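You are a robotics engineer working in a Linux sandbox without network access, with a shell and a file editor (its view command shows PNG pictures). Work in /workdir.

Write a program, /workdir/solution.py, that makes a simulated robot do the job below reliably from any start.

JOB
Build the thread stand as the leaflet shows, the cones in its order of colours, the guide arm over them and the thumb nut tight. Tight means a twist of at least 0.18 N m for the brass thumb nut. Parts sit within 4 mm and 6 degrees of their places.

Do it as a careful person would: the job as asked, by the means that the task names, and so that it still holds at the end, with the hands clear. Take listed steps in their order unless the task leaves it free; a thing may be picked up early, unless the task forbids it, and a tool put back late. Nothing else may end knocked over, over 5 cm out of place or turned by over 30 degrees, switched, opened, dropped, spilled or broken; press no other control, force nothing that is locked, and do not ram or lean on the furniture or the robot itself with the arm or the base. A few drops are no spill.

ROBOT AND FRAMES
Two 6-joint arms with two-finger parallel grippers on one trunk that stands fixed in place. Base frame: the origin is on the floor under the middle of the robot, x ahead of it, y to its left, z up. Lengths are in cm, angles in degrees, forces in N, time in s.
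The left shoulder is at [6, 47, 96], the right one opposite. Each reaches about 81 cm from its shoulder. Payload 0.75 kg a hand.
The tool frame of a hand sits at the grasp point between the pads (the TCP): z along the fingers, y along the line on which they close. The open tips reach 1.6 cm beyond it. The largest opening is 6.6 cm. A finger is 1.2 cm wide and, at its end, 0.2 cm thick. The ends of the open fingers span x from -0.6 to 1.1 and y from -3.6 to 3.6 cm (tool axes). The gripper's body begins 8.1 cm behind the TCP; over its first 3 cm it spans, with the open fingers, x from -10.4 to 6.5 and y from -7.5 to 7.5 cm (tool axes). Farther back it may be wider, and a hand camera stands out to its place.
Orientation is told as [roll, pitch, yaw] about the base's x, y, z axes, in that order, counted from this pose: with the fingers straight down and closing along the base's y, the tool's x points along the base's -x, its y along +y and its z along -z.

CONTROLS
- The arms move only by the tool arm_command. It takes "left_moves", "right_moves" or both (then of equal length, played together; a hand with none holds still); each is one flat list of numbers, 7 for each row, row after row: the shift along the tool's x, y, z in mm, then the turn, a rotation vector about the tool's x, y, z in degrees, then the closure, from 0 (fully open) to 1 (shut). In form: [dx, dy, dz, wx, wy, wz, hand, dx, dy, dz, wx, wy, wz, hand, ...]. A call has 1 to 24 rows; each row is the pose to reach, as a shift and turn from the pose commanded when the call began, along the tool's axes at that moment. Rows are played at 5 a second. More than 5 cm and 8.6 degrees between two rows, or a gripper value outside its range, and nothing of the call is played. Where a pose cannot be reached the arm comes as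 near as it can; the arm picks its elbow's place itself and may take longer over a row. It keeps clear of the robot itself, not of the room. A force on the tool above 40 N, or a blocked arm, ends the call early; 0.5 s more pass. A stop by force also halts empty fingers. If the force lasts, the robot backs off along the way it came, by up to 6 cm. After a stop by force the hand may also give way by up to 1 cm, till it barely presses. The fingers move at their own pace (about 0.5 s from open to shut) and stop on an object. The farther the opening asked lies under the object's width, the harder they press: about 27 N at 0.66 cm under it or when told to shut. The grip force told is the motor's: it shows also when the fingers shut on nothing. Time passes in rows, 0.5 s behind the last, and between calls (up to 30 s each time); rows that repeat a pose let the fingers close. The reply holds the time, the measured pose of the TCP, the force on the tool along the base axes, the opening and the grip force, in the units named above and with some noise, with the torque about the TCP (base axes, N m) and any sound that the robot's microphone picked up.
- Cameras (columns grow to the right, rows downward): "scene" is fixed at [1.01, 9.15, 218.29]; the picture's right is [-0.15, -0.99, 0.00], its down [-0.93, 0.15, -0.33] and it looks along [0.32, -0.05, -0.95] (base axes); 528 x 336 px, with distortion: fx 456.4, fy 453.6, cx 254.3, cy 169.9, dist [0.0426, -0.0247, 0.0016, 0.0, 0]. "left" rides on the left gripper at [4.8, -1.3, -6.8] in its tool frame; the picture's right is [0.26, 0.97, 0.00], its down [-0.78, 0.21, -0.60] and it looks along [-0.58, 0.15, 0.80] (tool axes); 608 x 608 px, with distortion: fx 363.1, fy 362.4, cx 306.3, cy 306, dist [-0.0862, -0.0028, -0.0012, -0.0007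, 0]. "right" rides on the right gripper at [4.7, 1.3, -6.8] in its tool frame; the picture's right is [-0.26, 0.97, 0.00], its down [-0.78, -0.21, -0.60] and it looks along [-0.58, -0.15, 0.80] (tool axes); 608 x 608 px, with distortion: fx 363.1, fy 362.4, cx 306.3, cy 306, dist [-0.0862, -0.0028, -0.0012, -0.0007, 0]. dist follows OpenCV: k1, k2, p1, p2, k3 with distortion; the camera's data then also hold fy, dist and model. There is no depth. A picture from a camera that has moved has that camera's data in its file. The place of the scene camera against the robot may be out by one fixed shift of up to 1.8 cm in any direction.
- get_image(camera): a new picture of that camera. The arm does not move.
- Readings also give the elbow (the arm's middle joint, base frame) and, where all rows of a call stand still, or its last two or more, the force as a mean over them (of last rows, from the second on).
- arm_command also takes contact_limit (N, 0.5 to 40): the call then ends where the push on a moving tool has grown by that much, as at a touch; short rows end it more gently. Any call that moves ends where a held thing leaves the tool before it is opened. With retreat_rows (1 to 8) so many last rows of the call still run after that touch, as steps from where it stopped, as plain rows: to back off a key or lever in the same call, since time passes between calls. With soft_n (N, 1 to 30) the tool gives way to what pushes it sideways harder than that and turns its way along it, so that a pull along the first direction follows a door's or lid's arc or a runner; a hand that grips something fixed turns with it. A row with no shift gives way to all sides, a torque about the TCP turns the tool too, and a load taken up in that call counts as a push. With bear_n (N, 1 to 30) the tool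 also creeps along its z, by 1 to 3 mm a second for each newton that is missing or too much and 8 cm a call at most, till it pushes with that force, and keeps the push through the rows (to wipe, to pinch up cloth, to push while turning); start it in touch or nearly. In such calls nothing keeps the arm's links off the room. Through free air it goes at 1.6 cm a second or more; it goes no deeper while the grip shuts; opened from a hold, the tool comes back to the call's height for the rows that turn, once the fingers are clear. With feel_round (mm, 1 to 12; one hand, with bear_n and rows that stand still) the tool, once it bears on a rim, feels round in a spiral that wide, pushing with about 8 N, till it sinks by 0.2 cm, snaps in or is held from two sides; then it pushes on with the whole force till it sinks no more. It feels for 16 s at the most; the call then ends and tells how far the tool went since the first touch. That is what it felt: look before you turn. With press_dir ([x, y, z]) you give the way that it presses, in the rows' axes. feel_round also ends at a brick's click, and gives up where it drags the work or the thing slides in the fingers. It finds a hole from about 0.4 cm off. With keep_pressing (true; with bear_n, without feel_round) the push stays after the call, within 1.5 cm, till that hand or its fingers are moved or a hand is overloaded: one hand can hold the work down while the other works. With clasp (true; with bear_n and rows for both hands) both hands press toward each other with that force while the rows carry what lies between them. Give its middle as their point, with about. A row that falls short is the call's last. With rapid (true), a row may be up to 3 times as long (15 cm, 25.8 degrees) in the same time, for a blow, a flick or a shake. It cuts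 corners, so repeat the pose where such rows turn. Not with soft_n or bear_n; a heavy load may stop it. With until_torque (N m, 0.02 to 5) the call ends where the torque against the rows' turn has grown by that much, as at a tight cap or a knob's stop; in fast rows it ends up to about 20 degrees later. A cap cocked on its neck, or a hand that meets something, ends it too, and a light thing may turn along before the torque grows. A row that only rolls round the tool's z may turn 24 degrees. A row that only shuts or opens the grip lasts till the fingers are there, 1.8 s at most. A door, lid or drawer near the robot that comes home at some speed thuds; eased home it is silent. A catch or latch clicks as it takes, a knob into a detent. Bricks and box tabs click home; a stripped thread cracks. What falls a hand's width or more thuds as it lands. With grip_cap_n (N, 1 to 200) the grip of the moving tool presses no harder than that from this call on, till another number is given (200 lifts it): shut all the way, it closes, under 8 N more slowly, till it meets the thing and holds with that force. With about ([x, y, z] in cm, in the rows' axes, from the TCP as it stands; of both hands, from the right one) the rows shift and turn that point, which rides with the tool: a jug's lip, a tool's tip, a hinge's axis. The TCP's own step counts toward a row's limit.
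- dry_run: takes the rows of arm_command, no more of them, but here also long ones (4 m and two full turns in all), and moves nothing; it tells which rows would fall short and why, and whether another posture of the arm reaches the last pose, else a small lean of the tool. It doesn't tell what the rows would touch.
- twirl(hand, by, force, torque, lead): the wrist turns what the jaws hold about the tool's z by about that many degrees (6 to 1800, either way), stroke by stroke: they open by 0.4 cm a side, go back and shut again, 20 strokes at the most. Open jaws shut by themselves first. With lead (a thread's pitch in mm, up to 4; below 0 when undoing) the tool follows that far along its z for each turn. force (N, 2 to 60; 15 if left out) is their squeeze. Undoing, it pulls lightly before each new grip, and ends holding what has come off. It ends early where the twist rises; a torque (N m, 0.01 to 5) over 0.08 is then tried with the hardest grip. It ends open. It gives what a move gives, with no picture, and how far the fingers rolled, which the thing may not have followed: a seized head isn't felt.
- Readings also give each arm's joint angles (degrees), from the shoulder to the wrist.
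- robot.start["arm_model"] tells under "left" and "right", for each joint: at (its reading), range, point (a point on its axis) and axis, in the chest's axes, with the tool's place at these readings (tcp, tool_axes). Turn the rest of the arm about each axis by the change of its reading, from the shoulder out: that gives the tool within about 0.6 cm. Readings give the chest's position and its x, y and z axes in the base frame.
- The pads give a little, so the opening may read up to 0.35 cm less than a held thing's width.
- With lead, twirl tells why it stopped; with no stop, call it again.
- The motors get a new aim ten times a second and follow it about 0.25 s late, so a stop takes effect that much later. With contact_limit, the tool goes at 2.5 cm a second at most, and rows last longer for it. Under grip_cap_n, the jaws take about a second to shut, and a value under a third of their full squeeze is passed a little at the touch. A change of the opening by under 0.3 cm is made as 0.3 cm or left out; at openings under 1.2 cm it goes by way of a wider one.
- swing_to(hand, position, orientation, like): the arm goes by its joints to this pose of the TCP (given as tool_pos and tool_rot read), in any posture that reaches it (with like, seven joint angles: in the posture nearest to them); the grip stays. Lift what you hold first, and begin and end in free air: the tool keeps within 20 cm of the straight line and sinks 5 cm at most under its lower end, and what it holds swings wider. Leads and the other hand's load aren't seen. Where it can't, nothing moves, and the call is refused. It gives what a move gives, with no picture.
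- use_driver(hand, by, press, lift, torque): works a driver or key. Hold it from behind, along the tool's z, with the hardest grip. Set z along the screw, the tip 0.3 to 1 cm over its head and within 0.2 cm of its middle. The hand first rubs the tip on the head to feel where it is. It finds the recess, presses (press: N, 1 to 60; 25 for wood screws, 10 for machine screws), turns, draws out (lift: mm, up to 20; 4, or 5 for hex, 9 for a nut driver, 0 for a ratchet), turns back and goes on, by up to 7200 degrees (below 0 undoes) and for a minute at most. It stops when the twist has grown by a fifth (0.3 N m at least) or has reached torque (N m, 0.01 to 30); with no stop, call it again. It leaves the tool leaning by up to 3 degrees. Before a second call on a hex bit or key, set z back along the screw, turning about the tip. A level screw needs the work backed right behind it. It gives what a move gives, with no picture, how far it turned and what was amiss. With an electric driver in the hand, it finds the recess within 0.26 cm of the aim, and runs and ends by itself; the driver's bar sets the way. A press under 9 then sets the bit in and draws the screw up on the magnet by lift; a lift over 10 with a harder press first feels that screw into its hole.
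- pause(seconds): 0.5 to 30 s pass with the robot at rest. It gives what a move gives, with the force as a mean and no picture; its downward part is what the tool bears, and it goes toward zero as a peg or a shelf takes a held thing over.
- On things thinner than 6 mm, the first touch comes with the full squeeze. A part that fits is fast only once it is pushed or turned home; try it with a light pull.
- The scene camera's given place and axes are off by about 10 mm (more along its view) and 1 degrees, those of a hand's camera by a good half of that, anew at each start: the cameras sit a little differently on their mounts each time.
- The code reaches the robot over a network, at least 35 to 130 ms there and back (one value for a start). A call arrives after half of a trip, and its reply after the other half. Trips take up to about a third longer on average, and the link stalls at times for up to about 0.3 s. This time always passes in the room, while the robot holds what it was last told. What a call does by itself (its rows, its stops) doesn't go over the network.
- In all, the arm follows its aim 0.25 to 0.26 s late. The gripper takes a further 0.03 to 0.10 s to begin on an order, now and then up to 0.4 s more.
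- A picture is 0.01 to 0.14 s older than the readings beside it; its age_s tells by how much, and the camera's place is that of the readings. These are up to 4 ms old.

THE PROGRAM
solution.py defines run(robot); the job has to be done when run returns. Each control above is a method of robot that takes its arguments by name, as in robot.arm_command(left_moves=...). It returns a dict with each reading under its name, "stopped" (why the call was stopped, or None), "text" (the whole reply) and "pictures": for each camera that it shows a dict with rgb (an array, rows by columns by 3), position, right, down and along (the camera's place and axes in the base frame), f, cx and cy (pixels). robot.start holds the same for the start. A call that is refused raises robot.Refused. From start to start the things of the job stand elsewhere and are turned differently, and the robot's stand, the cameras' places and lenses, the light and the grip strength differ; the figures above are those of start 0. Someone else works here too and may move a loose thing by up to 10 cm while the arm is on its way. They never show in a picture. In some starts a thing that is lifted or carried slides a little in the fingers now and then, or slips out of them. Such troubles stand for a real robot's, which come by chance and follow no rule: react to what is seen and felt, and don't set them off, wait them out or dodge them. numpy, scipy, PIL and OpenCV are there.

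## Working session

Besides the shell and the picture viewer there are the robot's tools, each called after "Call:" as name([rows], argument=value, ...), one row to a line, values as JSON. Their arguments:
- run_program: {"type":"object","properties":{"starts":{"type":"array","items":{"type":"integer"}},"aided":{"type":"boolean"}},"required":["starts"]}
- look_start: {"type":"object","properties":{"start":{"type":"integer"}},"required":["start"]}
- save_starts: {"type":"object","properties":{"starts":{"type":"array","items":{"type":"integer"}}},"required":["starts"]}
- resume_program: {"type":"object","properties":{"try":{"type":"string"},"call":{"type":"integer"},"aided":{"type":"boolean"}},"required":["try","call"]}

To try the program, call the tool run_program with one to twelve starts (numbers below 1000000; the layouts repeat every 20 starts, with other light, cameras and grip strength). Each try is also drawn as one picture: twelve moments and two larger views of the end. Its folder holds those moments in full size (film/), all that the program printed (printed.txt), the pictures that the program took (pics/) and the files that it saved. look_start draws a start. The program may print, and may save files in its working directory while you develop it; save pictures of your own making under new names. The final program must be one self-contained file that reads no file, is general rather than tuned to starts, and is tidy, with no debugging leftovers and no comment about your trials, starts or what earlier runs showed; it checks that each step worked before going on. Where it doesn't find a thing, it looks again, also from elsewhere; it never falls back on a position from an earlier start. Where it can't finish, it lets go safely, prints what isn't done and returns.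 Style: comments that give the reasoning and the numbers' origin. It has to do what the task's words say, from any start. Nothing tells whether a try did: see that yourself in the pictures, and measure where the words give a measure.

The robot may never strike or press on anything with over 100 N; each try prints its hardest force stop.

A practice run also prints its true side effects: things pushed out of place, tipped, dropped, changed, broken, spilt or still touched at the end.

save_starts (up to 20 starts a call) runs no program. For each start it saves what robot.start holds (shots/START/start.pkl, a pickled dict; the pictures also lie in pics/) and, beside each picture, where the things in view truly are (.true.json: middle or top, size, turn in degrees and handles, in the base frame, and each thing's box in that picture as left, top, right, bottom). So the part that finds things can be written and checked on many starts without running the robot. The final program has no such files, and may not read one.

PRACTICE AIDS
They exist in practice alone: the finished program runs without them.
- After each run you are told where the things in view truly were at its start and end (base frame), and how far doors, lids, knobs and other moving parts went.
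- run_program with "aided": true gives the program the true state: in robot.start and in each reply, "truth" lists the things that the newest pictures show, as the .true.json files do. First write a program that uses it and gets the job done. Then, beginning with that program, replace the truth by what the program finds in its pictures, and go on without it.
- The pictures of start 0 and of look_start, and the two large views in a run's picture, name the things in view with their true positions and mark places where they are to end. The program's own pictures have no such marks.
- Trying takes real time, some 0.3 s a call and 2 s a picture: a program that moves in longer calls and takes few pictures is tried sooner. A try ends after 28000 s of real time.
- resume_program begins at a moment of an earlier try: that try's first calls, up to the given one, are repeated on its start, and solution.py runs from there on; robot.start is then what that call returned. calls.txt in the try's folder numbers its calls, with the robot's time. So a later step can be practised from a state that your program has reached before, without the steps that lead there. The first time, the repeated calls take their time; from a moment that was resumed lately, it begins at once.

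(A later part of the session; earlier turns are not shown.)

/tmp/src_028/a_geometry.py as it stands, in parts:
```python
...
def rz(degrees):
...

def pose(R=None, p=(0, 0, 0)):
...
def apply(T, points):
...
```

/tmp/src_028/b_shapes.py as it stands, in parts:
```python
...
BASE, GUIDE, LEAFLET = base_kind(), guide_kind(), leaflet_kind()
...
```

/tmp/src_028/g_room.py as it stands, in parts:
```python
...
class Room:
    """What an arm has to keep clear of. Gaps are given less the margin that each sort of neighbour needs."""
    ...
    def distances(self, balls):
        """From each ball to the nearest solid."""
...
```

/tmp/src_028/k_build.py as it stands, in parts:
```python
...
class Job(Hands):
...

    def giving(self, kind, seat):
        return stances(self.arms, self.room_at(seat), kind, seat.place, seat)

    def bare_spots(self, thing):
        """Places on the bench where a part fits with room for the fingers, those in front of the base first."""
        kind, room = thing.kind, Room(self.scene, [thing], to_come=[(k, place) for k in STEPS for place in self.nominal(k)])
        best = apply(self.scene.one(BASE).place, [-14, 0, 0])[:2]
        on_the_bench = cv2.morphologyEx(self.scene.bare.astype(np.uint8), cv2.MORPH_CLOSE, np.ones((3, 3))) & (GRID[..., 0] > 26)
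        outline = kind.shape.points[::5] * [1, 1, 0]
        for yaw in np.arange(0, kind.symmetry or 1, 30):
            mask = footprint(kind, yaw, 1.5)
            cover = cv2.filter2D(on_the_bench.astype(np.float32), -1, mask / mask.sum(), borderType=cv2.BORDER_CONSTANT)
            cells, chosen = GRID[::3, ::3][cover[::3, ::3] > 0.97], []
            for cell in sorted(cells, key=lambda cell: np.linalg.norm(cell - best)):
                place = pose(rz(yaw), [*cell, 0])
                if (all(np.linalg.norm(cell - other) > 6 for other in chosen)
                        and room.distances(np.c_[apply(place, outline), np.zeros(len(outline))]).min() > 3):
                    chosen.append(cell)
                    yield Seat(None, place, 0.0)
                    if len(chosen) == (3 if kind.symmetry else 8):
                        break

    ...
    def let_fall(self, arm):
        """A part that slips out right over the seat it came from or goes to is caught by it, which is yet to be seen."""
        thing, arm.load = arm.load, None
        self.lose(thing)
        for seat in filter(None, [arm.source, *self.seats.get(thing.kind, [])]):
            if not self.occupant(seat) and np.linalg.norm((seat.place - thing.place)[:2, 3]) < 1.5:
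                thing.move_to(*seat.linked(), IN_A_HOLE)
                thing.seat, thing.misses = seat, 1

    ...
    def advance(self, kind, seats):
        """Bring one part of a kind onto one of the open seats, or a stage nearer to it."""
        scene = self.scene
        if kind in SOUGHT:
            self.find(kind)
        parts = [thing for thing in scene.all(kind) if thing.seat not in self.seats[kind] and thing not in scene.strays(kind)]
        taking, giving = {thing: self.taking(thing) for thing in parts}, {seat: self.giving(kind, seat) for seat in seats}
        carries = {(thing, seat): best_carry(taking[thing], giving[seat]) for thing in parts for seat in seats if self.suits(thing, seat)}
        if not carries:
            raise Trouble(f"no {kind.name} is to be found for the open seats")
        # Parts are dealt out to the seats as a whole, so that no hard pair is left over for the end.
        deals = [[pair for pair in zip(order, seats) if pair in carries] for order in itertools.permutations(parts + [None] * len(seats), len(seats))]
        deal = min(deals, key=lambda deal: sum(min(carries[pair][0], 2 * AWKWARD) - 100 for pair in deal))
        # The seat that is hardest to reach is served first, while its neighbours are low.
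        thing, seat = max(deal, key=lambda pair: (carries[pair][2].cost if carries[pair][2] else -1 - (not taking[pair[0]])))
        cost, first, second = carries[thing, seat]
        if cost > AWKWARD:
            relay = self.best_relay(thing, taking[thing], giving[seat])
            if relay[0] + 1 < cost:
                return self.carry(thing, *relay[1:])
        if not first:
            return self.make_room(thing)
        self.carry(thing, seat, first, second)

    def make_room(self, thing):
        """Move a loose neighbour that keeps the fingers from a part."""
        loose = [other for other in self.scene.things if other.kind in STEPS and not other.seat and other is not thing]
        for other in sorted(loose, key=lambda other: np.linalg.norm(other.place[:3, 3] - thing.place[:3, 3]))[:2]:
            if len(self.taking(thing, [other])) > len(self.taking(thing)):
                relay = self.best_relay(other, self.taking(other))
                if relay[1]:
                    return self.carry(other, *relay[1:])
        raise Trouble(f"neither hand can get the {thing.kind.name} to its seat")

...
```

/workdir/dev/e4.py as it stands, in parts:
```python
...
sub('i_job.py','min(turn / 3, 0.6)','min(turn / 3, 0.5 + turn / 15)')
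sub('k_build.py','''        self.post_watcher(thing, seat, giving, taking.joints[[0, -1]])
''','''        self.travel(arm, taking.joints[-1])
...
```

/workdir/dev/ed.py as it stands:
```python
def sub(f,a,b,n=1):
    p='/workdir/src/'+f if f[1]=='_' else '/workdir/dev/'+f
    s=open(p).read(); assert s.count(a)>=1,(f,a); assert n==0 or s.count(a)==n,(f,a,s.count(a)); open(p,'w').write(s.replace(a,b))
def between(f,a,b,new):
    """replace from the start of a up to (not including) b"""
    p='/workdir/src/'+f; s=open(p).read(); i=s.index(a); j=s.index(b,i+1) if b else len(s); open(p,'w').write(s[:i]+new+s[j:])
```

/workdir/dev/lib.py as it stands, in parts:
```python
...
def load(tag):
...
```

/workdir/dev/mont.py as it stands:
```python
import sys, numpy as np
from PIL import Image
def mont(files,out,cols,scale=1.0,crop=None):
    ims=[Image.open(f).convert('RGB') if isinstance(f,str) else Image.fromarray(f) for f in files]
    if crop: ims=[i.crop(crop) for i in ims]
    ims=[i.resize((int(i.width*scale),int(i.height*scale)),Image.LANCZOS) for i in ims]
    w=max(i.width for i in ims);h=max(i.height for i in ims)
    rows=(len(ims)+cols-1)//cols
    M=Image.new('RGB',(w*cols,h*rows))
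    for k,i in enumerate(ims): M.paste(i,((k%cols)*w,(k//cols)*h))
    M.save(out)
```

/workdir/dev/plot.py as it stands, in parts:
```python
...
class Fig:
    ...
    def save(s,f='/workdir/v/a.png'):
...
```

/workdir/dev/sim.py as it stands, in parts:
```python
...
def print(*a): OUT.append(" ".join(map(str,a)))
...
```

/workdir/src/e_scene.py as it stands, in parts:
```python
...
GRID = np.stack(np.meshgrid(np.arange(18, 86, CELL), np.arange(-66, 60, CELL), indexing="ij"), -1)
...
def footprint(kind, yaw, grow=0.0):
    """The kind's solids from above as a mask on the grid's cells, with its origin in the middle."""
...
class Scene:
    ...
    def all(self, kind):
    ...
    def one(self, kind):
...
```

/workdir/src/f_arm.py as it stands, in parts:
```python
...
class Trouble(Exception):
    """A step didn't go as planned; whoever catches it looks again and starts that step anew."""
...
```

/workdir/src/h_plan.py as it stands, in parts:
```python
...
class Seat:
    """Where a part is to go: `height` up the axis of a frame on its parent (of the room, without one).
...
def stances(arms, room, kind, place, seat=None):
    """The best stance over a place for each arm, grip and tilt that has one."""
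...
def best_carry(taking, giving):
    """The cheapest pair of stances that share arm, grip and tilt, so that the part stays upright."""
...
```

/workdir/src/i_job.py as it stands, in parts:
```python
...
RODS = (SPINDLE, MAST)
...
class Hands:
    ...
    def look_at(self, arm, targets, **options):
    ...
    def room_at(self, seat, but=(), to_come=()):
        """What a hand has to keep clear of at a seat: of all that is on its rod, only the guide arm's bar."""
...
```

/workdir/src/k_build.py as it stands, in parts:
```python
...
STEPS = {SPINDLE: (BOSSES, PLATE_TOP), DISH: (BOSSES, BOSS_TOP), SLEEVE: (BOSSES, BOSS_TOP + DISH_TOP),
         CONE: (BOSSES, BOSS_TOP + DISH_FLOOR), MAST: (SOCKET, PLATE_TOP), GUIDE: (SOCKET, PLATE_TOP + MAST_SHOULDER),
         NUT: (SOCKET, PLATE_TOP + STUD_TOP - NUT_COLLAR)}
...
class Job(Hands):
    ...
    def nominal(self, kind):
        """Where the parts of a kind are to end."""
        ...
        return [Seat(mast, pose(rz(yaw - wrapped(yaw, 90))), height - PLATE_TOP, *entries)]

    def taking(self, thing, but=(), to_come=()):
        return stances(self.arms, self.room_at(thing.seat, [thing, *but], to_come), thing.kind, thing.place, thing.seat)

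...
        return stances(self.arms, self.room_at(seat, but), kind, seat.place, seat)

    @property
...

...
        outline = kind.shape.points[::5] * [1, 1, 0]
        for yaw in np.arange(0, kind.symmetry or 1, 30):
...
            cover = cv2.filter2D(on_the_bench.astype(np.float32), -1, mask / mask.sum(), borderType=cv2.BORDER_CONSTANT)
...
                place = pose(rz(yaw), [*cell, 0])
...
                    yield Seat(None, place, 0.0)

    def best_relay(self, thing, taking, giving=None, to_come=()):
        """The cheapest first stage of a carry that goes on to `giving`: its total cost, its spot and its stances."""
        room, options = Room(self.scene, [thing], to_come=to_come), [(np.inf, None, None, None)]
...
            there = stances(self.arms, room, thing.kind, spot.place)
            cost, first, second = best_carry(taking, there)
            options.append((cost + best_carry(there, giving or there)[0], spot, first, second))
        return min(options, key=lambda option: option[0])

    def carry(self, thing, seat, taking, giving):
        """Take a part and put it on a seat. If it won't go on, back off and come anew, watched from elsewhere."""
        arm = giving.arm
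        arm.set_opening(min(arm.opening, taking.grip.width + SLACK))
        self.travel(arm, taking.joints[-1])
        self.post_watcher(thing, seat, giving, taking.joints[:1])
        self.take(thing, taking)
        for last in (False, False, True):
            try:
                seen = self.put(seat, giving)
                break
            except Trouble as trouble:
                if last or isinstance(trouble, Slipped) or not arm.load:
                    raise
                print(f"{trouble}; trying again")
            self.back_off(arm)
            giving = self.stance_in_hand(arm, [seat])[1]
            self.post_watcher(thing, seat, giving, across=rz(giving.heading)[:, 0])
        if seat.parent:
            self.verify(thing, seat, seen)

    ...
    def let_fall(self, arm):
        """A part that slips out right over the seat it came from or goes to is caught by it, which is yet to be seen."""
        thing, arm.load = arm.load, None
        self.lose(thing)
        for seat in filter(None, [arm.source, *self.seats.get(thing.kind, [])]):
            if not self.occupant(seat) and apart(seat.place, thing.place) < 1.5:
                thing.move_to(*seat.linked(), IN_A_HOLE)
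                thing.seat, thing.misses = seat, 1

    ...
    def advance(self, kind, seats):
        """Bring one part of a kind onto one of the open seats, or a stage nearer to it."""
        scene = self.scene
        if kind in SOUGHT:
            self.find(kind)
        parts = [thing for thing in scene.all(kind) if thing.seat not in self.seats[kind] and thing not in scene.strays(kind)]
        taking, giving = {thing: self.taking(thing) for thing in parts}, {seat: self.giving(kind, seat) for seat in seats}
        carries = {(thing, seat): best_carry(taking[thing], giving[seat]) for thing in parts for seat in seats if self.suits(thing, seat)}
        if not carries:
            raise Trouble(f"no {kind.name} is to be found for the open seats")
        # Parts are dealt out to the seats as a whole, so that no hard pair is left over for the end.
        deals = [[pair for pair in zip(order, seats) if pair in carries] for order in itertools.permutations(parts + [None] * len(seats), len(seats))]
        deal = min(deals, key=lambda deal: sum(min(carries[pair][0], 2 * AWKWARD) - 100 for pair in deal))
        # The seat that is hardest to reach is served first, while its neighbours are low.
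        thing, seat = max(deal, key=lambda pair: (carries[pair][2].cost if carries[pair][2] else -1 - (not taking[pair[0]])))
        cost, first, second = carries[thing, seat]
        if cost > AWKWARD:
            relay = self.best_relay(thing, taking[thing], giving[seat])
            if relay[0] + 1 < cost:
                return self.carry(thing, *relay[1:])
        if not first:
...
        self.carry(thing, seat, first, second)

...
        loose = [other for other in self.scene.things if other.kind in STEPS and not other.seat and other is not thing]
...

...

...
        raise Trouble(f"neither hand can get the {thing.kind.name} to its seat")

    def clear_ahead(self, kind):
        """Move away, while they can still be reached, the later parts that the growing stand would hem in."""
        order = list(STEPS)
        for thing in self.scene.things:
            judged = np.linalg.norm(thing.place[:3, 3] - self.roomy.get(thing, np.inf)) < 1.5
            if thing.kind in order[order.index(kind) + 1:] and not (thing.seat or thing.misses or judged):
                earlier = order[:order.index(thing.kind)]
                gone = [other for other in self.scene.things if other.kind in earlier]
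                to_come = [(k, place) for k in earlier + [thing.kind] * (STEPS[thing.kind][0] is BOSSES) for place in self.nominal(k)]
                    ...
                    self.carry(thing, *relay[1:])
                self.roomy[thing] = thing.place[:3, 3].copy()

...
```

```bash
cat > /tmp/e.py <<'E'
from ed import *
between('k_build.py','    def bare_spots(self, thing):','    def carry(self','''    @property
    def midway(self):
        """The spot in front of the base, which both hands reach well."""
        return self.scene.one(BASE).place @ pose(None, [-14, 0, 0])

    def bare_spots(self, thing, reserved=()):
        """Places on the bench where a part fits with 1.5 cm to spare; those that are near midway and have 3 cm come first."""
        kind, room = thing.kind, Room(self.scene, [thing], to_come=[*reserved, *[(k, place) for k in STEPS for place in self.nominal(k)]])
        on_the_bench = cv2.morphologyEx(self.scene.bare.astype(np.uint8), cv2.MORPH_CLOSE, np.ones((5, 5))) & (GRID[..., 0] > 26)
        outline = kind.shape.points[::5] * [1, 1, 0]
        for yaw in np.arange(0, kind.symmetry or 1, 30):
            mask = footprint(kind, yaw, 1.0)
            cover = cv2.filter2D(on_the_bench.astype(np.float32), -1, mask / mask.sum(), borderType=cv2.BORDER_CONSTANT)
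            options, chosen = [], []
            for cell in GRID[::3, ::3][cover[::3, ::3] > 0.97]:
                place = pose(rz(yaw), [*cell, 0])
                spare = room.distances(np.c_[apply(place, outline), np.zeros(len(outline))]).min()
                if spare > 1.5:
                    options.append((apart(place, self.midway) - 4 * min(spare, 3), place))
            for _, place in sorted(options, key=lambda option: option[0]):
                if len(chosen) < (3 if kind.symmetry else 8) and all(apart(place, other) > 6 for other in chosen):
                    chosen.append(place)
                    yield Seat(None, place, 0.0)

    def best_relay(self, thing, taking, giving=None, to_come=()):
        """The cheapest first stage of a carry that goes on to `giving`: its total cost, its spot and its stances."""
        room, options = Room(self.scene, [thing], to_come=to_come), [(np.inf, None, None, None)]
        for spot in self.bare_spots(thing, to_come) if taking and thing.kind not in RODS else ():
            there = stances(self.arms, room, thing.kind, spot.place)
            cost, first, second = best_carry(taking, there)
            options.append((cost + best_carry(there, giving or there)[0], spot, first, second))
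        return min(options, key=lambda option: option[0])

''')
between('k_build.py','    def make_room(self, thing):','    def clear_ahead','''    def make_room(self, thing, seat):
        """Move a loose part that keeps the fingers from this one or from its seat, else one that is in the way midway."""
        loose = [other for other in self.scene.things if other.kind in STEPS and not other.seat and other is not thing]
        reserved = [(thing.kind, place) for place in (self.midway, thing.place)]

        def ways(*but):
            return min(len(self.taking(thing, but)), len(self.giving(thing.kind, seat, but)))

        near = sorted(loose, key=lambda other: min(apart(other.place, thing.place), apart(other.place, seat.place)))[:3]
        movers = sorted((other for other in near if ways(other) > ways()), key=ways, reverse=True)
        movers += sorted(loose, key=lambda other: apart(other.place, self.midway))[:2]
        for other in movers:
            _, spot, first, second = self.best_relay(other, self.taking(other), to_come=reserved)
            if spot and apart(spot.place, other.place) > 3:
                self.carry(other, spot, first, second)
                return self.look_at(first.arm, [self.midway[:3, 3]], distances=(33,), dips=(60,))
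        raise Trouble(f"neither hand can get the {thing.kind.name} to its seat")

''')
sub('k_build.py','return self.make_room(thing)','return self.make_room(thing, seat)')
sub('k_build.py','''    def giving(self, kind, seat):
        return stances(self.arms, self.room_at(seat), kind''','''    def giving(self, kind, seat, but=()):
        return stances(self.arms, self.room_at(seat, but), kind''')
sub('k_build.py','np.linalg.norm((seat.place - thing.place)[:2, 3]) < 1.5','apart(seat.place, thing.place) < 1.5')
E
cd /workdir/dev; ./py /tmp/e.py; sed -n 1,110p ../src/a_geometry.py
```

```text
import itertools
import math

import cv2
import numpy as np
from scipy.spatial.transform import Rotation

# ---------------------------------------------------------------------------------------------
# Geometry. Lengths are in cm. A pose is a 4 x 4 matrix; a twist is [shift, turn in radians].
# ---------------------------------------------------------------------------------------------

UP = np.array([0.0, 0.0, 1.0])
FINGERS_DOWN = np.diag([-1.0, 1.0, -1.0])
DEG = math.pi / 180


def unit(v):
    v = np.asarray(v, float)
    return v / np.linalg.norm(v, axis=-1, keepdims=True)


def rot(vector):
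    return cv2.Rodrigues(np.asarray(vector, float))[0]


def rotvec(R):
    return Rotation.from_matrix(R).as_rotvec()


def rz(degrees):
    return rot(UP * degrees * DEG)


def pose(R=None, p=(0, 0, 0)):
    T = np.eye(4)
    if R is not None:
        T[:3, :3] = R
    T[:3, 3] = p
    return T


def inv(T):
    return pose(T[:3, :3].T, -T[:3, :3].T @ T[:3, 3])


def apply(T, points):
    return np.asarray(points, float) @ T[:3, :3].T + T[:3, 3]


def nudged(T, twist):
    return pose(rot(twist[3:]) @ T[:3, :3], T[:3, 3] + twist[:3])


def twist_between(A, B):
    return np.r_[B[:3, 3] - A[:3, 3], rotvec(B[:3, :3] @ A[:3, :3].T)]


def raised(T, height):
    return pose(T[:3, :3], T[:3, 3] + UP * height)


def carried(twists, lever):
    """The same twists (one a column), told about a point `lever` farther on."""
    return np.vstack([twists[:3] + np.cross(twists[3:].T, lever).T, twists[3:]])


def both_ways(R):
    return np.kron(np.eye(2), R)


def angle(a, b):
    return math.degrees(math.acos(np.clip(unit(a) @ unit(b), -1, 1)))


def bearing(v):
    return math.degrees(math.atan2(v[1], v[0]))


def wrapped(degrees, period=360):
    return (degrees + period / 2) % period - period / 2


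def spread(shift, turn):
    """Covariance of a twist from its standard deviations in cm and degrees."""
    return np.diag(np.r_[np.broadcast_to(shift, 3), np.broadcast_to(turn, 3) * DEG] ** 2)


def grip_axes(heading, tilt):
    """Tool axes with level jaws, the fingers `tilt` degrees from straight down toward `heading`.

    The hand camera is then under the fingers, where it sees a held part's foot and the seat below."""
    return rz(heading) @ rot([0, -tilt * DEG, 0]) @ FINGERS_DOWN


def to_rpy(R):
    return Rotation.from_matrix(R @ FINGERS_DOWN).as_euler("xyz", degrees=True)


def from_rpy(rpy):
    return Rotation.from_euler("xyz", rpy, degrees=True).as_matrix() @ FINGERS_DOWN


class Kinematics:
    """An arm as robot.start describes it: yaw, shoulder, elbow and a wrist of three crossing axes."""
    JOINTS = [0, 1, 3, 4, 5, 6]  # the third of the seven readings has no range

    def __init__(self, start, side):
        model = start["arm_model"][side]
        chest = pose(np.array(start["chest axes"], float).T, start["chest position"])
        self.points = apply(chest, np.array(model["point"])[self.JOINTS])
```

```bash
cat > /tmp/e.py <<'E'
from ed import *
sub('a_geometry.py','''def carried(twists''','''def apart(A, B):
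    """The level distance between two poses."""
    return np.linalg.norm(A[:2, 3] - B[:2, 3])


def carried(twists''')
sub('k_build.py','''        reserved = [(thing.kind, place) for place in (self.midway, thing.place)]
''','')
sub('k_build.py','to_come=reserved)','to_come=[(thing.kind, self.midway)])')
sub('k_build.py','''            judged = np.linalg.norm(thing.place[:3, 3] - self.roomy.get(thing, np.inf)) < 1.5
''','''            judged = thing in self.roomy and apart(thing.place, self.roomy[thing]) < 1.5
''')
sub('k_build.py','self.roomy[thing] = thing.place[:3, 3].copy()','self.roomy[thing] = thing.place')
E
cd /workdir/dev; ./py /tmp/e.py; (./py sim.py 0 1 0 1 2 3 4 5 6 7 8 9 > /tmp/s1.txt 2>&1 &) ; timeout 560 ./py sim.py 0 1 10 11 12 13 14 15 16 17 18 19 > /tmp/s2.txt 2>&1; cat /tmp/s1.txt /tmp/s2.txt
```

```text
ok   L0 s0 takes 16 worst 2.0 cpu 48 | relay dish [38.  4.]
ok   L1 s0 takes 15 worst 1.4 cpu 44 | 
ok   L2 s0 takes 15 worst 2.3 cpu 47 | 
ok   L3 s0 takes 15 worst 2.9 cpu 46 | 
ok   L4 s0 takes 15 worst 1.4 cpu 42 | 
ok   L5 s0 takes 16 worst 2.0 cpu 49 | relay thumb nut [30. -7.]
ok   L6 s0 takes 16 worst 1.9 cpu 63 | unwatched sleeve; relay guide arm [38. -4.]; no clear way for the right arm; trying again
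ok   L7 s0 takes 16 worst 1.4 cpu 58 | relay dish [30.  2.]
ok   L8 s0 takes 15 worst 2.0 cpu 42 | 
ok   L10 s0 takes 15 worst 2.3 cpu 50 | 
ok   L11 s0 takes 15 worst 1.4 cpu 42 | 
ok   L12 s0 takes 15 worst 2.7 cpu 45 | 
ok   L13 s0 takes 15 worst 2.0 cpu 53 | 
ok   L14 s0 takes 15 worst 2.3 cpu 42 | 
ok   L15 s0 takes 15 worst 2.8 cpu 33 | 
ok   L16 s0 takes 15 worst 2.2 cpu 41 | 
ok   L17 s0 takes 15 worst 1.7 cpu 50 | 
ok   L18 s0 takes 15 worst 2.2 cpu 49 | 
ok   L19 s0 takes 15 worst 1.8 cpu 40 | 
```

```bash
cd /workdir/dev; (./py sim.py 1 3 > /tmp/s1.txt 2>&1 &); (./py sim.py 3 5 > /tmp/s2.txt 2>&1 &); ls ../runs/030_start51/film; python - <<'E'
import glob,os
from PIL import Image, ImageDraw
ds=[d for d in sorted(glob.glob('/workdir/runs/028_*')+glob.glob('/workdir/runs/030_*'))]
W=Image.new('RGB',(5*300,4*230))
for i,d in enumerate(ds):
    f=sorted(glob.glob(d+'/film/*'))
    im=Image.open([x for x in f if 'end' not in x][-1]).convert('RGB')
    w,h=im.size; im=im.crop((int(w*.27),int(h*.08),int(w*.72),int(h*.66))).resize((300,230),Image.LANCZOS)
    ImageDraw.Draw(im).text((3,3),os.path.basename(d),fill='red'); W.paste(im,(i%5*300,i//5*230))
W.save('/workdir/v/a.png')
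E
```

```text
00_0s.png
01_45s.png
02_93s.png
03_145s.png
04_206s.png
05_296s.png
06_462s.png
07_639s.png
08_835s.png
09_976s.png
10_1139s.png
11_1271s.png
```

View /workdir/v/a.png

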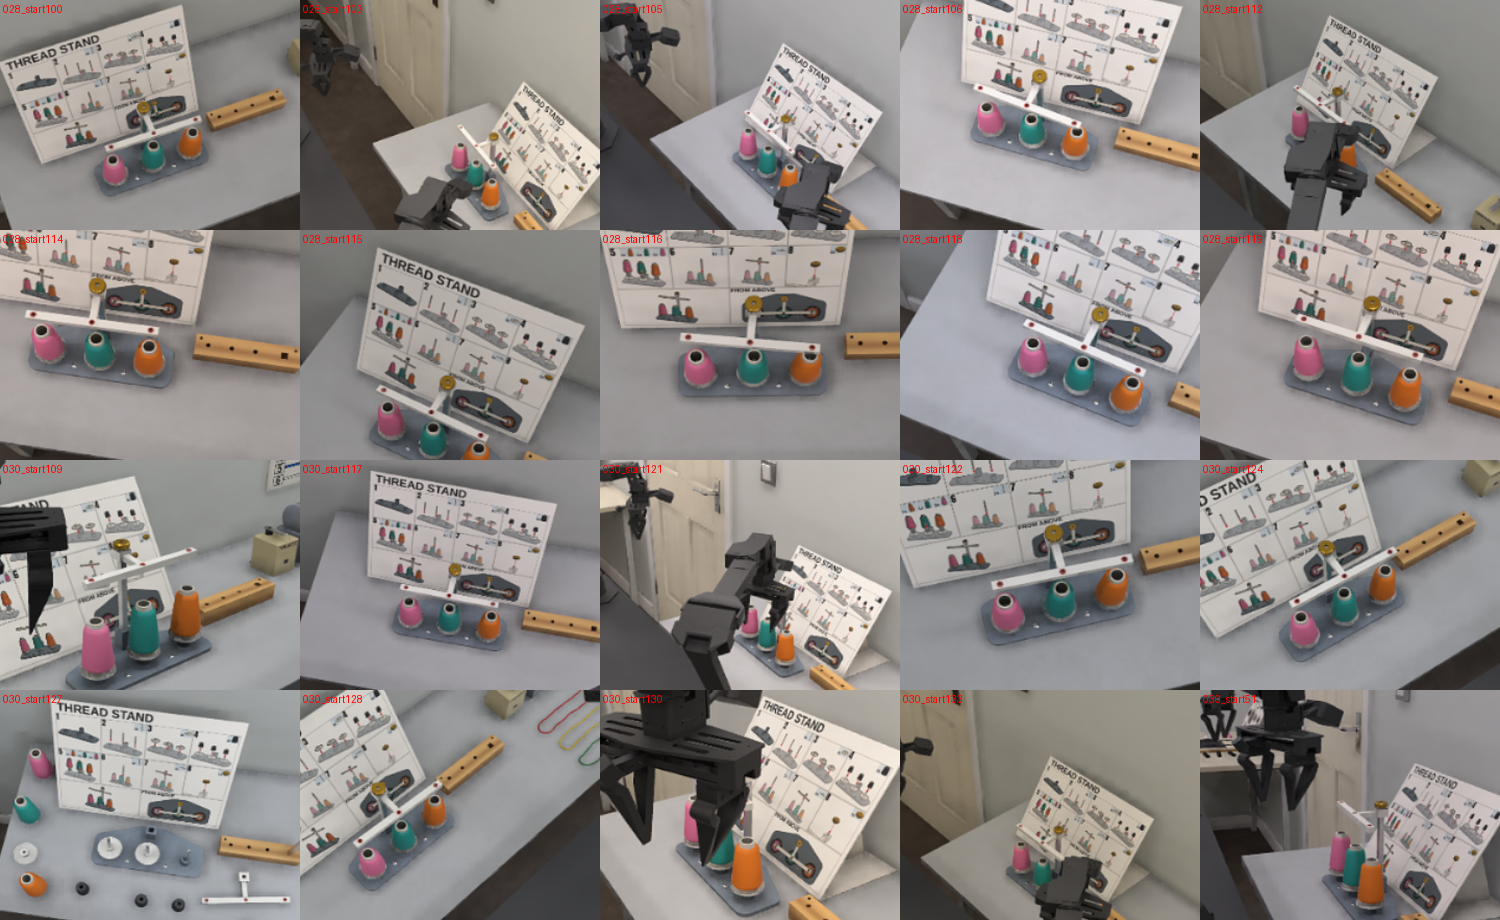

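```bash
cd /workdir/runs; n=$(grep -n "^PRINT #164" 030_start117/dbg.txt | cut -d: -f1); sed -n "$((n-28)),$((n+22))p" 030_start117/dbg.txt | cut -c1-190; echo; n=$(grep -n "^PRINT #279" 030_start121/dbg.txt | cut -d: -f1); sed -n "$((n-16)),$((n+12))p" 030_start121/dbg.txt | cut -c1-190
```

```text
   #136 open l 3.5 t224 F[1.0, 0.8, -4.8] M[0.01, 0.09, -0.06] w3.51 g0
    o60 l 
   #138 line l z3.9 miss [0.05 0.05 0.07] [ 0.17  0.13 -0.12] t226 F[2.5, 0.5, 3.2] M[-0.05, 0.2, -0.14] w3.51 g0
    o61 l 
   #140 line l z2.4 miss [ 0.08 -0.    0.07] [-0.14 -0.01  0.12] t228 F[-6.3, 0.8, 3.9] M[-0.04, 0.16, -0.11] w3.51 g0
    o62 l 
   #142 open l 0.0 t230 F[-6.5, 1.9, 3.2] M[-0.04, 0.12, -0.09] w1.80 g32
   #143 line l z5.3 miss [-0.08 -0.17 -0.06] [-0.29  0.   -0.41] t232 F[8.7, -2.4, -4.7] M[0.06, -0.22, 0.13] w1.80 g32
   held #144 o62l+0.60/3/0.7 o63l+0.51/6/0.9 [ 0.23 -0.01  0.92] pitch 27.4 roll 0.0 sd [0.04 0.03 0.05]
PUT #144 [44.19 -9.58  3.2 ] heading -56 cost 1.7 watcher True
   #145 swing l [ 11.  21. 101.  30.  40. -61.] miss [-0.06  0.    0.08  0.56 -0.17 -0.5 ]
   #146 swing l [56. 61. 18.  1. 71.  3.] miss [ 0.06  0.06  0.07 -0.1   0.1  -0.03]
   #147 swing l [56. 59. 32.  1. 61.  3.] miss [ 0.08  0.1  -0.8  -0.41  0.45  0.35]
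   held #149 o64l+0.49/2/0.5 o65r+0.56/1/0.6 [ 0.22 -0.01  0.93] pitch 27.3 roll -0.1 sd [0.03 0.03 0.04]
  LINEUP #149 [-0.  0.  0.]
   #150 line l z13.2 miss [-0.06 -0.05 -0.3 ] [-0.1   0.11 -0.32] t244 F[11.6, -18.1, -0.6] M[0.19, 0.09, 0.05] w1.80 g32
   #151 line l z13.2 miss [-0.05 -0.07 -0.34] [-0.18  0.06 -0.31] t245 F[8.6, -12.4, -0.7] M[0.19, 0.13, 0.01] w1.80 g32
   #152 line l z13.0 miss [-0.15  0.07  0.02] [ 0.2   0.33 -0.04] t246 F[-11.9, 16.5, -1.2] M[-0.16, -0.16, 0.03] w1.80 g32
   held #154 o66l+0.49/2/0.4 o67r+0.50/1/0.9 [ 0.21 -0.01  0.93] pitch 27.2 roll -0.1 sd [0.03 0.03 0.04]
   #155 line l z13.2 miss [ 0.03 -0.03  0.17] [ 0.02 -0.28 -0.18] t249 F[-10.6, 15.4, -1.4] M[-0.11, -0.15, -0.04] w1.80 g32
   #156 line l z13.2 miss [ 0.01 -0.02 -0.01] [-0.23 -0.01 -0.  ] t250 F[-8.1, 12.5, -0.4] M[-0.12, 0.0, 0.03] w1.80 g32
   held #158 o68l+0.48/2/0.7 o69r+0.54/1/0.6 [ 0.2  -0.01  0.93] pitch 27.2 roll -0.1 sd [0.04 0.03 0.04]
   #159 line l z11.9 miss [ 0.03 -0.05 -0.01] [-0.04  0.03  0.08] t254 F[12.2, -18.2, -1.2] M[0.25, 0.09, 0.0] w1.80 g32
   held #161 o70l+0.47/3/0.9 o71r+0.54/1/0.4 [ 0.22 -0.01  0.93] pitch 27.2 roll -0.1 sd [0.03 0.03 0.04]
   offset [-0.03  0.05  8.6 ] lean 0.1 yaw -0.0 entry 9.50 height 2.20
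   #162 line l z5.3 miss [-0.03 -0.02 -0.21] [ 0.29 -0.04 -0.15] t259 F[-2.0, 2.7, 5.7] M[0.16, -0.02, 0.0] w1.80 g32
JUMP #164 dish11
TROUBLE in check_load 164 Trouble the dish can't be made out in the left hand
PRINT #164 the dish can't be made out in the left hand; trying again
   #165 line l z8.0 miss [-0.03 -0.   -0.07] [-0.04 -0.13  0.11] t263 F[1.6, -1.9, -5.1] M[-0.18, -0.1, 0.02] w1.80 g32
   #166 line l z10.6 miss [ 0.02 -0.02 -0.1 ] [-0.03 -0.05 -0.01] t264 F[-1.7, 3.0, -4.0] M[-0.16, -0.07, 0.01] w1.80 g32
   #167 line l z13.2 miss [-0.03 -0.02 -0.04] [ 0.04  0.05 -0.06] t266 F[0.3, 0.2, -4.5] M[-0.2, -0.13, 0.01] w1.80 g32
   #168 line l z15.7 miss [-0.06 -0.06  0.07] [-0.21  0.13  0.01] t268 F[-10.4, 16.7, -1.8] M[-0.17, -0.11, -0.01] w1.80 g32
   held #169 o73r-0.49/24/1.9 o74l+0.51/79/1.2 [0.06 0.05 1.24] pitch 27.6 roll 0.6 sd [0.04 0.03 0.05]
   #170 swing r [ 70.   7. 116. -47.  43.  90.] miss [-0.09  0.    0.23  0.27 -0.3  -0.17]
   #170 open r 6.6 t271 F[-1.7, -6.6, -0.3] M[0.14, 0.07, 0.08] w6.60 g0
PUT #170 [44.19 -9.55  3.19] heading -56 cost 1.8 watcher True
   #171 swing l [56. 60. 21. -0. 70.  3.] miss [ 0.11 -0.77  1.8  -0.19 -0.97  0.3 ]
   #172 swing l [56. 58. 33. -0. 60.  3.] miss [ 0.08 -0.42  0.72  0.16 -0.31  0.13]
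   held #174 o75l+0.51/3/1.7 o76r+0.55/2/2.5 [0.07 0.06 1.2 ] pitch 27.6 roll 0.7 sd [0.04 0.03 0.05]
  LINEUP #174 [-0.  0.  0.]
   #175 line l z13.4 miss [ 0.03 -0.1  -0.04] [-0.22 -0.16 -0.09] t277 F[7.2, -12.5, -0.7] M[0.16, 0.18, 0.03] w1.80 g32
   #176 line l z13.4 miss [-0.01 -0.09  0.11] [-0.21  0.   -0.  ] t278 F[11.1, -16.1, 0.1] M[0.17, 0.14, 0.01] w1.80 g32
   #177 line l z13.5 miss [ 0.06 -0.01  0.08] [-0.04 -0.16  0.27] t279 F[-10.7, 17.0, -1.5] M[-0.13, -0.17, 0.02] w1.80 g32
   held #179 o77l+0.50/2/1.0 o78r+0.50/1/1.0 [0.08 0.06 1.19] pitch 27.6 roll 0.7 sd [0.04 0.03 0.04]
   #180 line l z13.4 miss [ 0.14 -0.05  0.52] [-0.41 -0.21 -0.17] t282 F[-2.8, 5.6, 2.1] M[0.13, 0.08, -0.01] w1.80 g32
   #181 line l z13.4 miss [ 0.02 -0.05  0.02] [-0.11 -0.06 -0.15] t283 F[-9.9, 14.5, -1.5] M[-0.16, -0.12, -0.01] w1.80 g32
   #182 line l z13.4 miss [-0.   -0.02  0.45] [-0.01 -0.01 -0.2 ] t284 F[4.5, -7.4, 2.3] M[0.19, 0.11, -0.04] w1.80 g32
   held #184 o79l+0.50/2/1.3 o80r+0.54/1/0.6 [0.08 0.06 1.19] pitch 27.5 roll 0.7 sd [0.04 0.03 0.05]
   #185 line l z12.0 miss [-0.02 -0.01 -0.15] [-0.16 -0.12 -0.18] t287 F[-1.6, 1.6, 2.2] M[0.2, 0.12, 0.04] w1.80 g32
   held #187 o81l+0.48/3/1.8 o82r+0.54/1/1.2 [0.06 0.06 1.2 ] pitch 27.1 roll 0.7 sd [0.04 0.03 0.05]

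   #267 open l 4.5 t397 F[1.2, -0.5, 3.8] M[0.18, 0.17, -0.01] w4.43 g0
    o116 l 
   #269 line l z5.5 miss [ 0.04 -0.06 -0.02] [-0.04 -0.07  0.07] t399 F[1.7, -1.1, 3.6] M[0.18, 0.16, -0.05] w4.43 g0
    o117 l 
   #271 line l z3.1 miss [ 0.02 -0.01 -0.03] [ 0.01 -0.15  0.12] t401 F[0.3, -0.9, 3.4] M[0.17, 0.11, -0.04] w4.43 g0
    o118 l 
   #273 open l 0.0 t403 F[-2.0, 2.3, 6.6] M[-0.16, -0.08, -0.02] w2.83 g33
   #274 line l z6.1 miss [-0.11  0.08 -0.1 ] [0.01 0.32 0.32] t404 F[0.0, 0.1, -5.7] M[-0.2, -0.17, 0.07] w2.83 g33
   held #275 o118l+0.75/3/0.6 o119l+0.74/4/0.4 [ 0.29 -0.01  1.04] pitch -0.5 roll 0.0 sd [0.04 0.03 0.06]
PUT #275 [44.62  4.62  4.81] heading -48 cost 0.2 watcher True
   #276 swing l [ 45. -20. 154.   1.  45.  39.] miss [-0.18 -0.39 -1.13 -0.17 -0.91  0.26]
   #277 swing l [48. 54. 34.  1. 92.  2.] miss [ 0.15 -0.62  1.25 -0.14 -0.94  0.01]
JUMP #279 slee9
   held #279 o120l+0.62/4/0.8 o121r+0.74/14/2.7 [0.48 0.   1.07] pitch -25.3 roll 0.7 sd [0.04 0.03 0.06]
  LINEUP #279 [-0. -0.  0.]
TROUBLE in line 279 Trouble the left arm can't follow the path
PRINT #279 the left arm can't follow the path; trying again
   #280 line l z18.1 miss [ 0.01  0.04 -0.04] [ 0.04 -0.02  0.01] t414 F[-12.3, 14.4, -3.1] M[-0.2, -0.12, 0.01] w2.83 g33
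   held #281 o121r+0.74/14/2.7 o122l+0.66/5/0.7 [0.47 0.01 1.08] pitch -25.9 roll 1.1 sd [0.04 0.03 0.07]
   #282 swing r [ 55.   7. 105.  -0.  30.   9.] miss [ 0.1   0.17  0.03 -0.69 -0.    0.84]
   #283 swing r [ 25.  -0.  93.  37.  63. -62.] miss [ 0.   -0.02  0.19  0.04 -0.12  0.26]
   #284 swing r [  19.   20.   92.   57.   79. -106.] miss [ 0.    0.1  -0.18 -0.06  0.09  0.18]
   #285 swing r [  22.   44.   68.   58.   76. -105.] miss [-0.1   0.08 -0.04  0.    0.29 -0.11]
   #285 open r 6.6 t420 F[-10.1, -5.3, 1.4] M[-0.03, 0.1, 0.19] w6.55 g0
PUT #285 [44.62  4.63  4.81] heading -148 cost 0.8 watcher True
   #286 swing l [ 52.  54.  24. -13. 101. -44.] miss [-0.07 -0.76  0.7   0.23 -0.65  0.08]
   #287 swing l [ 57.  48.  50. -25.  82. -84.] miss [ 0.02  0.19 -0.34  0.04  0.27 -0.03]
   held #289 o123l+0.66/2/0.5 o124r+0.74/2/0.2 [0.46 0.   1.09] pitch -26.0 roll 1.3 sd [0.03 0.03 0.05]
  LINEUP #289 [-0.  0.  0.]
```

```bash
cd /workdir/dev; ./py ov.py 030_start117 4 0.62 70 71 72 73; python - <<'E'
import pickle
log=[l for l in pickle.load(open('/workdir/runs/030_start121/log.pkl','rb')) if 'refused' not in l[2]]
for i in range(274,281): print(i,[(t['centre'],t['tilt']) for t in log[i][2].get('truth') or [] if 'sleeve' in t['name'] and t['centre'][2]>76])
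log=[l for l in pickle.load(open('/workdir/runs/030_start117/log.pkl','rb')) if 'refused' not in l[2]]
for i in range(158,170): print(i,log[i][2].get('left_tool_pos'),[(t['centre'],t['tilt']) for t in log[i][2].get('truth') or [] if 'dish' in t['name'] and t['centre'][2]>76])
E
cat /tmp/s1.txt /tmp/s2.txt
```

```text
274 [([27.3, 24.6, 78.7], 0), ([44.5, -5.0, 80.4], 0)]
275 [([27.3, 24.6, 78.7], 0), ([44.5, -5.0, 80.4], 0)]
276 [([18.6, 33.9, 84.2], 27), ([44.5, -5.0, 80.4], 0)]
277 [([44.4, 4.4, 88.1], 26), ([44.5, -5.0, 80.4], 0)]
278 [([44.4, 4.4, 88.1], 26), ([44.5, -5.0, 80.4], 0)]
279 [([44.4, 4.4, 88.1], 26), ([44.5, -5.0, 80.4], 0)]
280 [([44.4, 4.4, 90.6], 26), ([44.5, -5.0, 80.4], 0)]
158 None [([44.5, -9.5, 85.7], 1)]
159 [44.27, -9.62, 86.11] [([44.5, -9.5, 84.3], 1)]
160 None [([44.5, -9.5, 84.4], 1)]
161 None [([44.5, -9.5, 84.4], 1)]
162 [44.34, -9.58, 79.73] [([44.5, -9.5, 78.0], 0)]
163 None [([44.5, -9.5, 78.0], 0)]
164 None [([44.5, -9.5, 78.0], 0)]
165 [44.36, -9.6, 82.31] [([44.6, -9.5, 80.6], 0)]
166 [44.32, -9.61, 84.91] [([44.5, -9.5, 83.2], 1)]
167 [44.33, -9.61, 87.45] [([44.6, -9.5, 85.7], 0)]
168 [44.37, -9.59, 89.88] [([44.6, -9.4, 88.1], 0)]
169 None [([44.6, -9.4, 88.1], 0)]
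```

View /workdir/v/a.png

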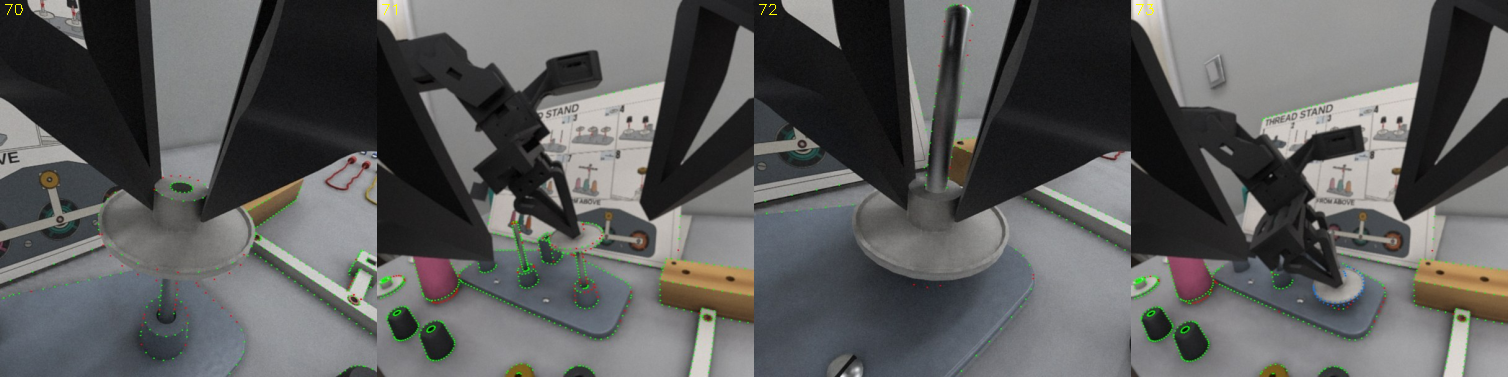

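```bash
cd /workdir/dev; sed -n 12,60p ep.py | cut -c1-260; sed -n '/^class Fit/,$p' ../src/c_vision.py
```

```text
    def snap(s,n): return _U(open(f'{s.dir}/snap/{n}.pkl','rb')).load()
    def episodes(s):
        eps=[]
        for n in s.snaps:
            job,arm,w,a,k,seat,o=s.snap(n)
            if seat is None and (not eps or eps[-1][2]) or not eps: eps.append([arm.load.kind,[],False])
            eps[-1][1].append(n); eps[-1][2]=seat is not None
        return [e[:2] for e in eps]
    def error(s,job,thing,n):
        rel=inv(job.scene.one(BASE).place)@thing.world; c=apply(rel,CENTRE[thing.kind])
        ts=[t for k in (n+1,n+2) if k<len(s.log) for t in s.log[k][2].get('truth',[]) if t['name']==TN[thing.kind] and s.log[k][0]=='get_image']
        if not ts: return np.full(3,np.nan),np.nan,np.nan
        t=min(ts,key=lambda t:np.linalg.norm(t['centre']-s.origin-c))
        return c-(t['centre']-s.origin),angle(rel[:3,2],UP),t['tilt']
    def play(s,calls):
        job,arm,*_=s.snap(calls[0]); at=calls[0]; run=s
        class R:
            def get_image(self,camera):
                for k in (self.n+1,self.n+2):
                    if camera in (run.log[k][2].get('pictures') or {}): return {'pictures':{camera:withrgb(run.log[k][2]['pictures'][camera])}}
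        job.robot=R(); arm.views=0; shots=[]; look=job.scene.develop
        def dev(*a): shots.append(look(*a)); return shots[-1]
        job.scene.develop=dev
        for n in calls:
            j2,a2,w,a,k,seat,o=s.snap(n)
            for l in s.log[at+1:n+1]:
                if 'left_width' in l[2]:
                    for x in job.arms: x.take_readings(l[2])
            at=job.robot.n=n; shots.clear()
            if a[:2] in ((0.1,1),(0.05,0.5)) and seat and seat.parent and seat.parent.kind in RODS: job.scene.jostle(job.scene.things[j2.scene.things.index(seat.parent)])
            if '016' in s.dir and n==calls[0] and arm.load.kind in RODS: job.belief.renew(arm.load.slot,loose_in_hand(arm.load,arm.grip,.08,.9))
            if '016' in s.dir and a[:2]==(0.1,1.5): a=(0.04,0.4)
            if a[:2]==(0.1,1): a=(0.05,0.5)
            try: job.check_load(arm,w and job.other(arm),*a,**k); ok=True
            except Trouble as e: ok=False
            yield n,job,arm,shots,ok,seat
def fitstr(shots,t): return ' '.join('%s%s %.2f/%.0f/%.1f'%(sh.arm.side[0],'+' if t in sh.seen else '-',sh.fits[t].support,getattr(sh.fits[t],'blur',0),getattr(sh.fits[t],'surprise',9)) for sh in shots if t in sh.fits)
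if __name__=='__main__':
    args=[a for a in sys.argv[1:] if a!='-v']; v='-v' in sys.argv; r=Run(args[0]); kinds=args[1].split(',') if len(args)>1 else None; only=[int(a) for a in args[2:]]
    for kind,calls in r.episodes():
        if kinds and kind.name[:4] not in kinds or only and calls[0] not in only: continue
        E=[];bad=0;B=[]
        for n,job,arm,shots,ok,seat in r.play(calls[:int(os.environ.get('N',10))]):
            t=arm.load; e,lean,tl=r.error(job,t,n); bad+=not ok
            if seat is not None: E.append([*e,lean-tl]); B.append(np.linalg.norm(job.blind_side(t,seat)) if seat.parent else 0)
            ax=t.place[:3,2]
            if v: print('  ',n,'err',e,'lean %.1f/%s'%(lean,tl),'held',apply(t.place,arm.grip.point),'p%.1f r%.1f'%(math.degrees(math.atan2(-ax[0],-ax[2])),math.degrees(math.asin(ax[1]))),'sd',np.sqrt(np.diag(job.belief.cov)[t.slot][:3]),fitstr(shots,t),'' if 
        E=np.array(E).reshape(-1,4)
        if len(E): print(args[0],kind.name[:4],calls[0],'n',len(E),'mean',np.nanmean(E,0),'max',np.nanmax(np.abs(E),0),'bad',bad,'sd',np.array(B[:3]),flush=True)
class Fit:
    """Where a picture shows a shape that is expected at `place`, with the covariance `doubt`."""
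    LEAST = 5  # independent samples, 40 pixels of edge; with fewer the shape counts as out of view

    def __init__(self, view, camera, shape, paint, place, doubt, screens, rng):
        self.in_view, self.support, self.contrast, self.share, self.evidence, self.surprise = False, 0.0, 0.0, 0.0, 0.0, 0.0
        values, vectors = np.linalg.eigh(doubt)
        root = vectors * np.sqrt(np.maximum(values, 0))
        expected, edges = place, Edges(view, camera, shape, place, screens)
        if edges.weight.sum() < self.LEAST:
            return
        self.in_view, self.share = True, edges.share
        self.blur = math.sqrt(((edges.motion(place)[1] @ root) ** 2).sum() / len(edges.px))
        for scale in [1.0] * (self.blur > 2) + [5 / self.blur] * (self.blur > 15):
            place = nudged(place, edges.search(paint, place, root * scale, rng))
            edges = Edges(view, camera, shape, place, screens)
            if edges.weight.sum() < self.LEAST:
                return
        steps = view.steps_across(edges.px, edges.normal, 8)
        for width in (2.5, 2.5, 1.8, 1.8, 1.2, 1.2, 1.2):
            H, pull = edges.match(place, steps, width)
            so_far = twist_between(expected, place)
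            doubts = np.linalg.solve(np.eye(6) + root.T @ H @ root, root.T @ (pull + H @ so_far))
            place = nudged(expected, root @ doubts)
        self.information, self.pull = edges.match(place, steps, 1.2)
        self.place, self.edges, self.surprise, self.share = place, edges, np.linalg.norm(doubts), edges.share
        self.support = np.average(edges.support, weights=edges.weight)
        self.evidence = edges.weight @ (edges.support - 0.25)  # grain and clutter alone give a support of 0.25
        if paint and edges.rim.any():
            px, normal = edges.motion(place)[0][edges.rim], edges.normal[edges.rim]
            inner, outer = (pick(view.paint(paint), (px + s * normal)[None])[0] for s in (-3, 3))
            self.contrast = np.average(inner - outer, weights=edges.weight[edges.rim])
```

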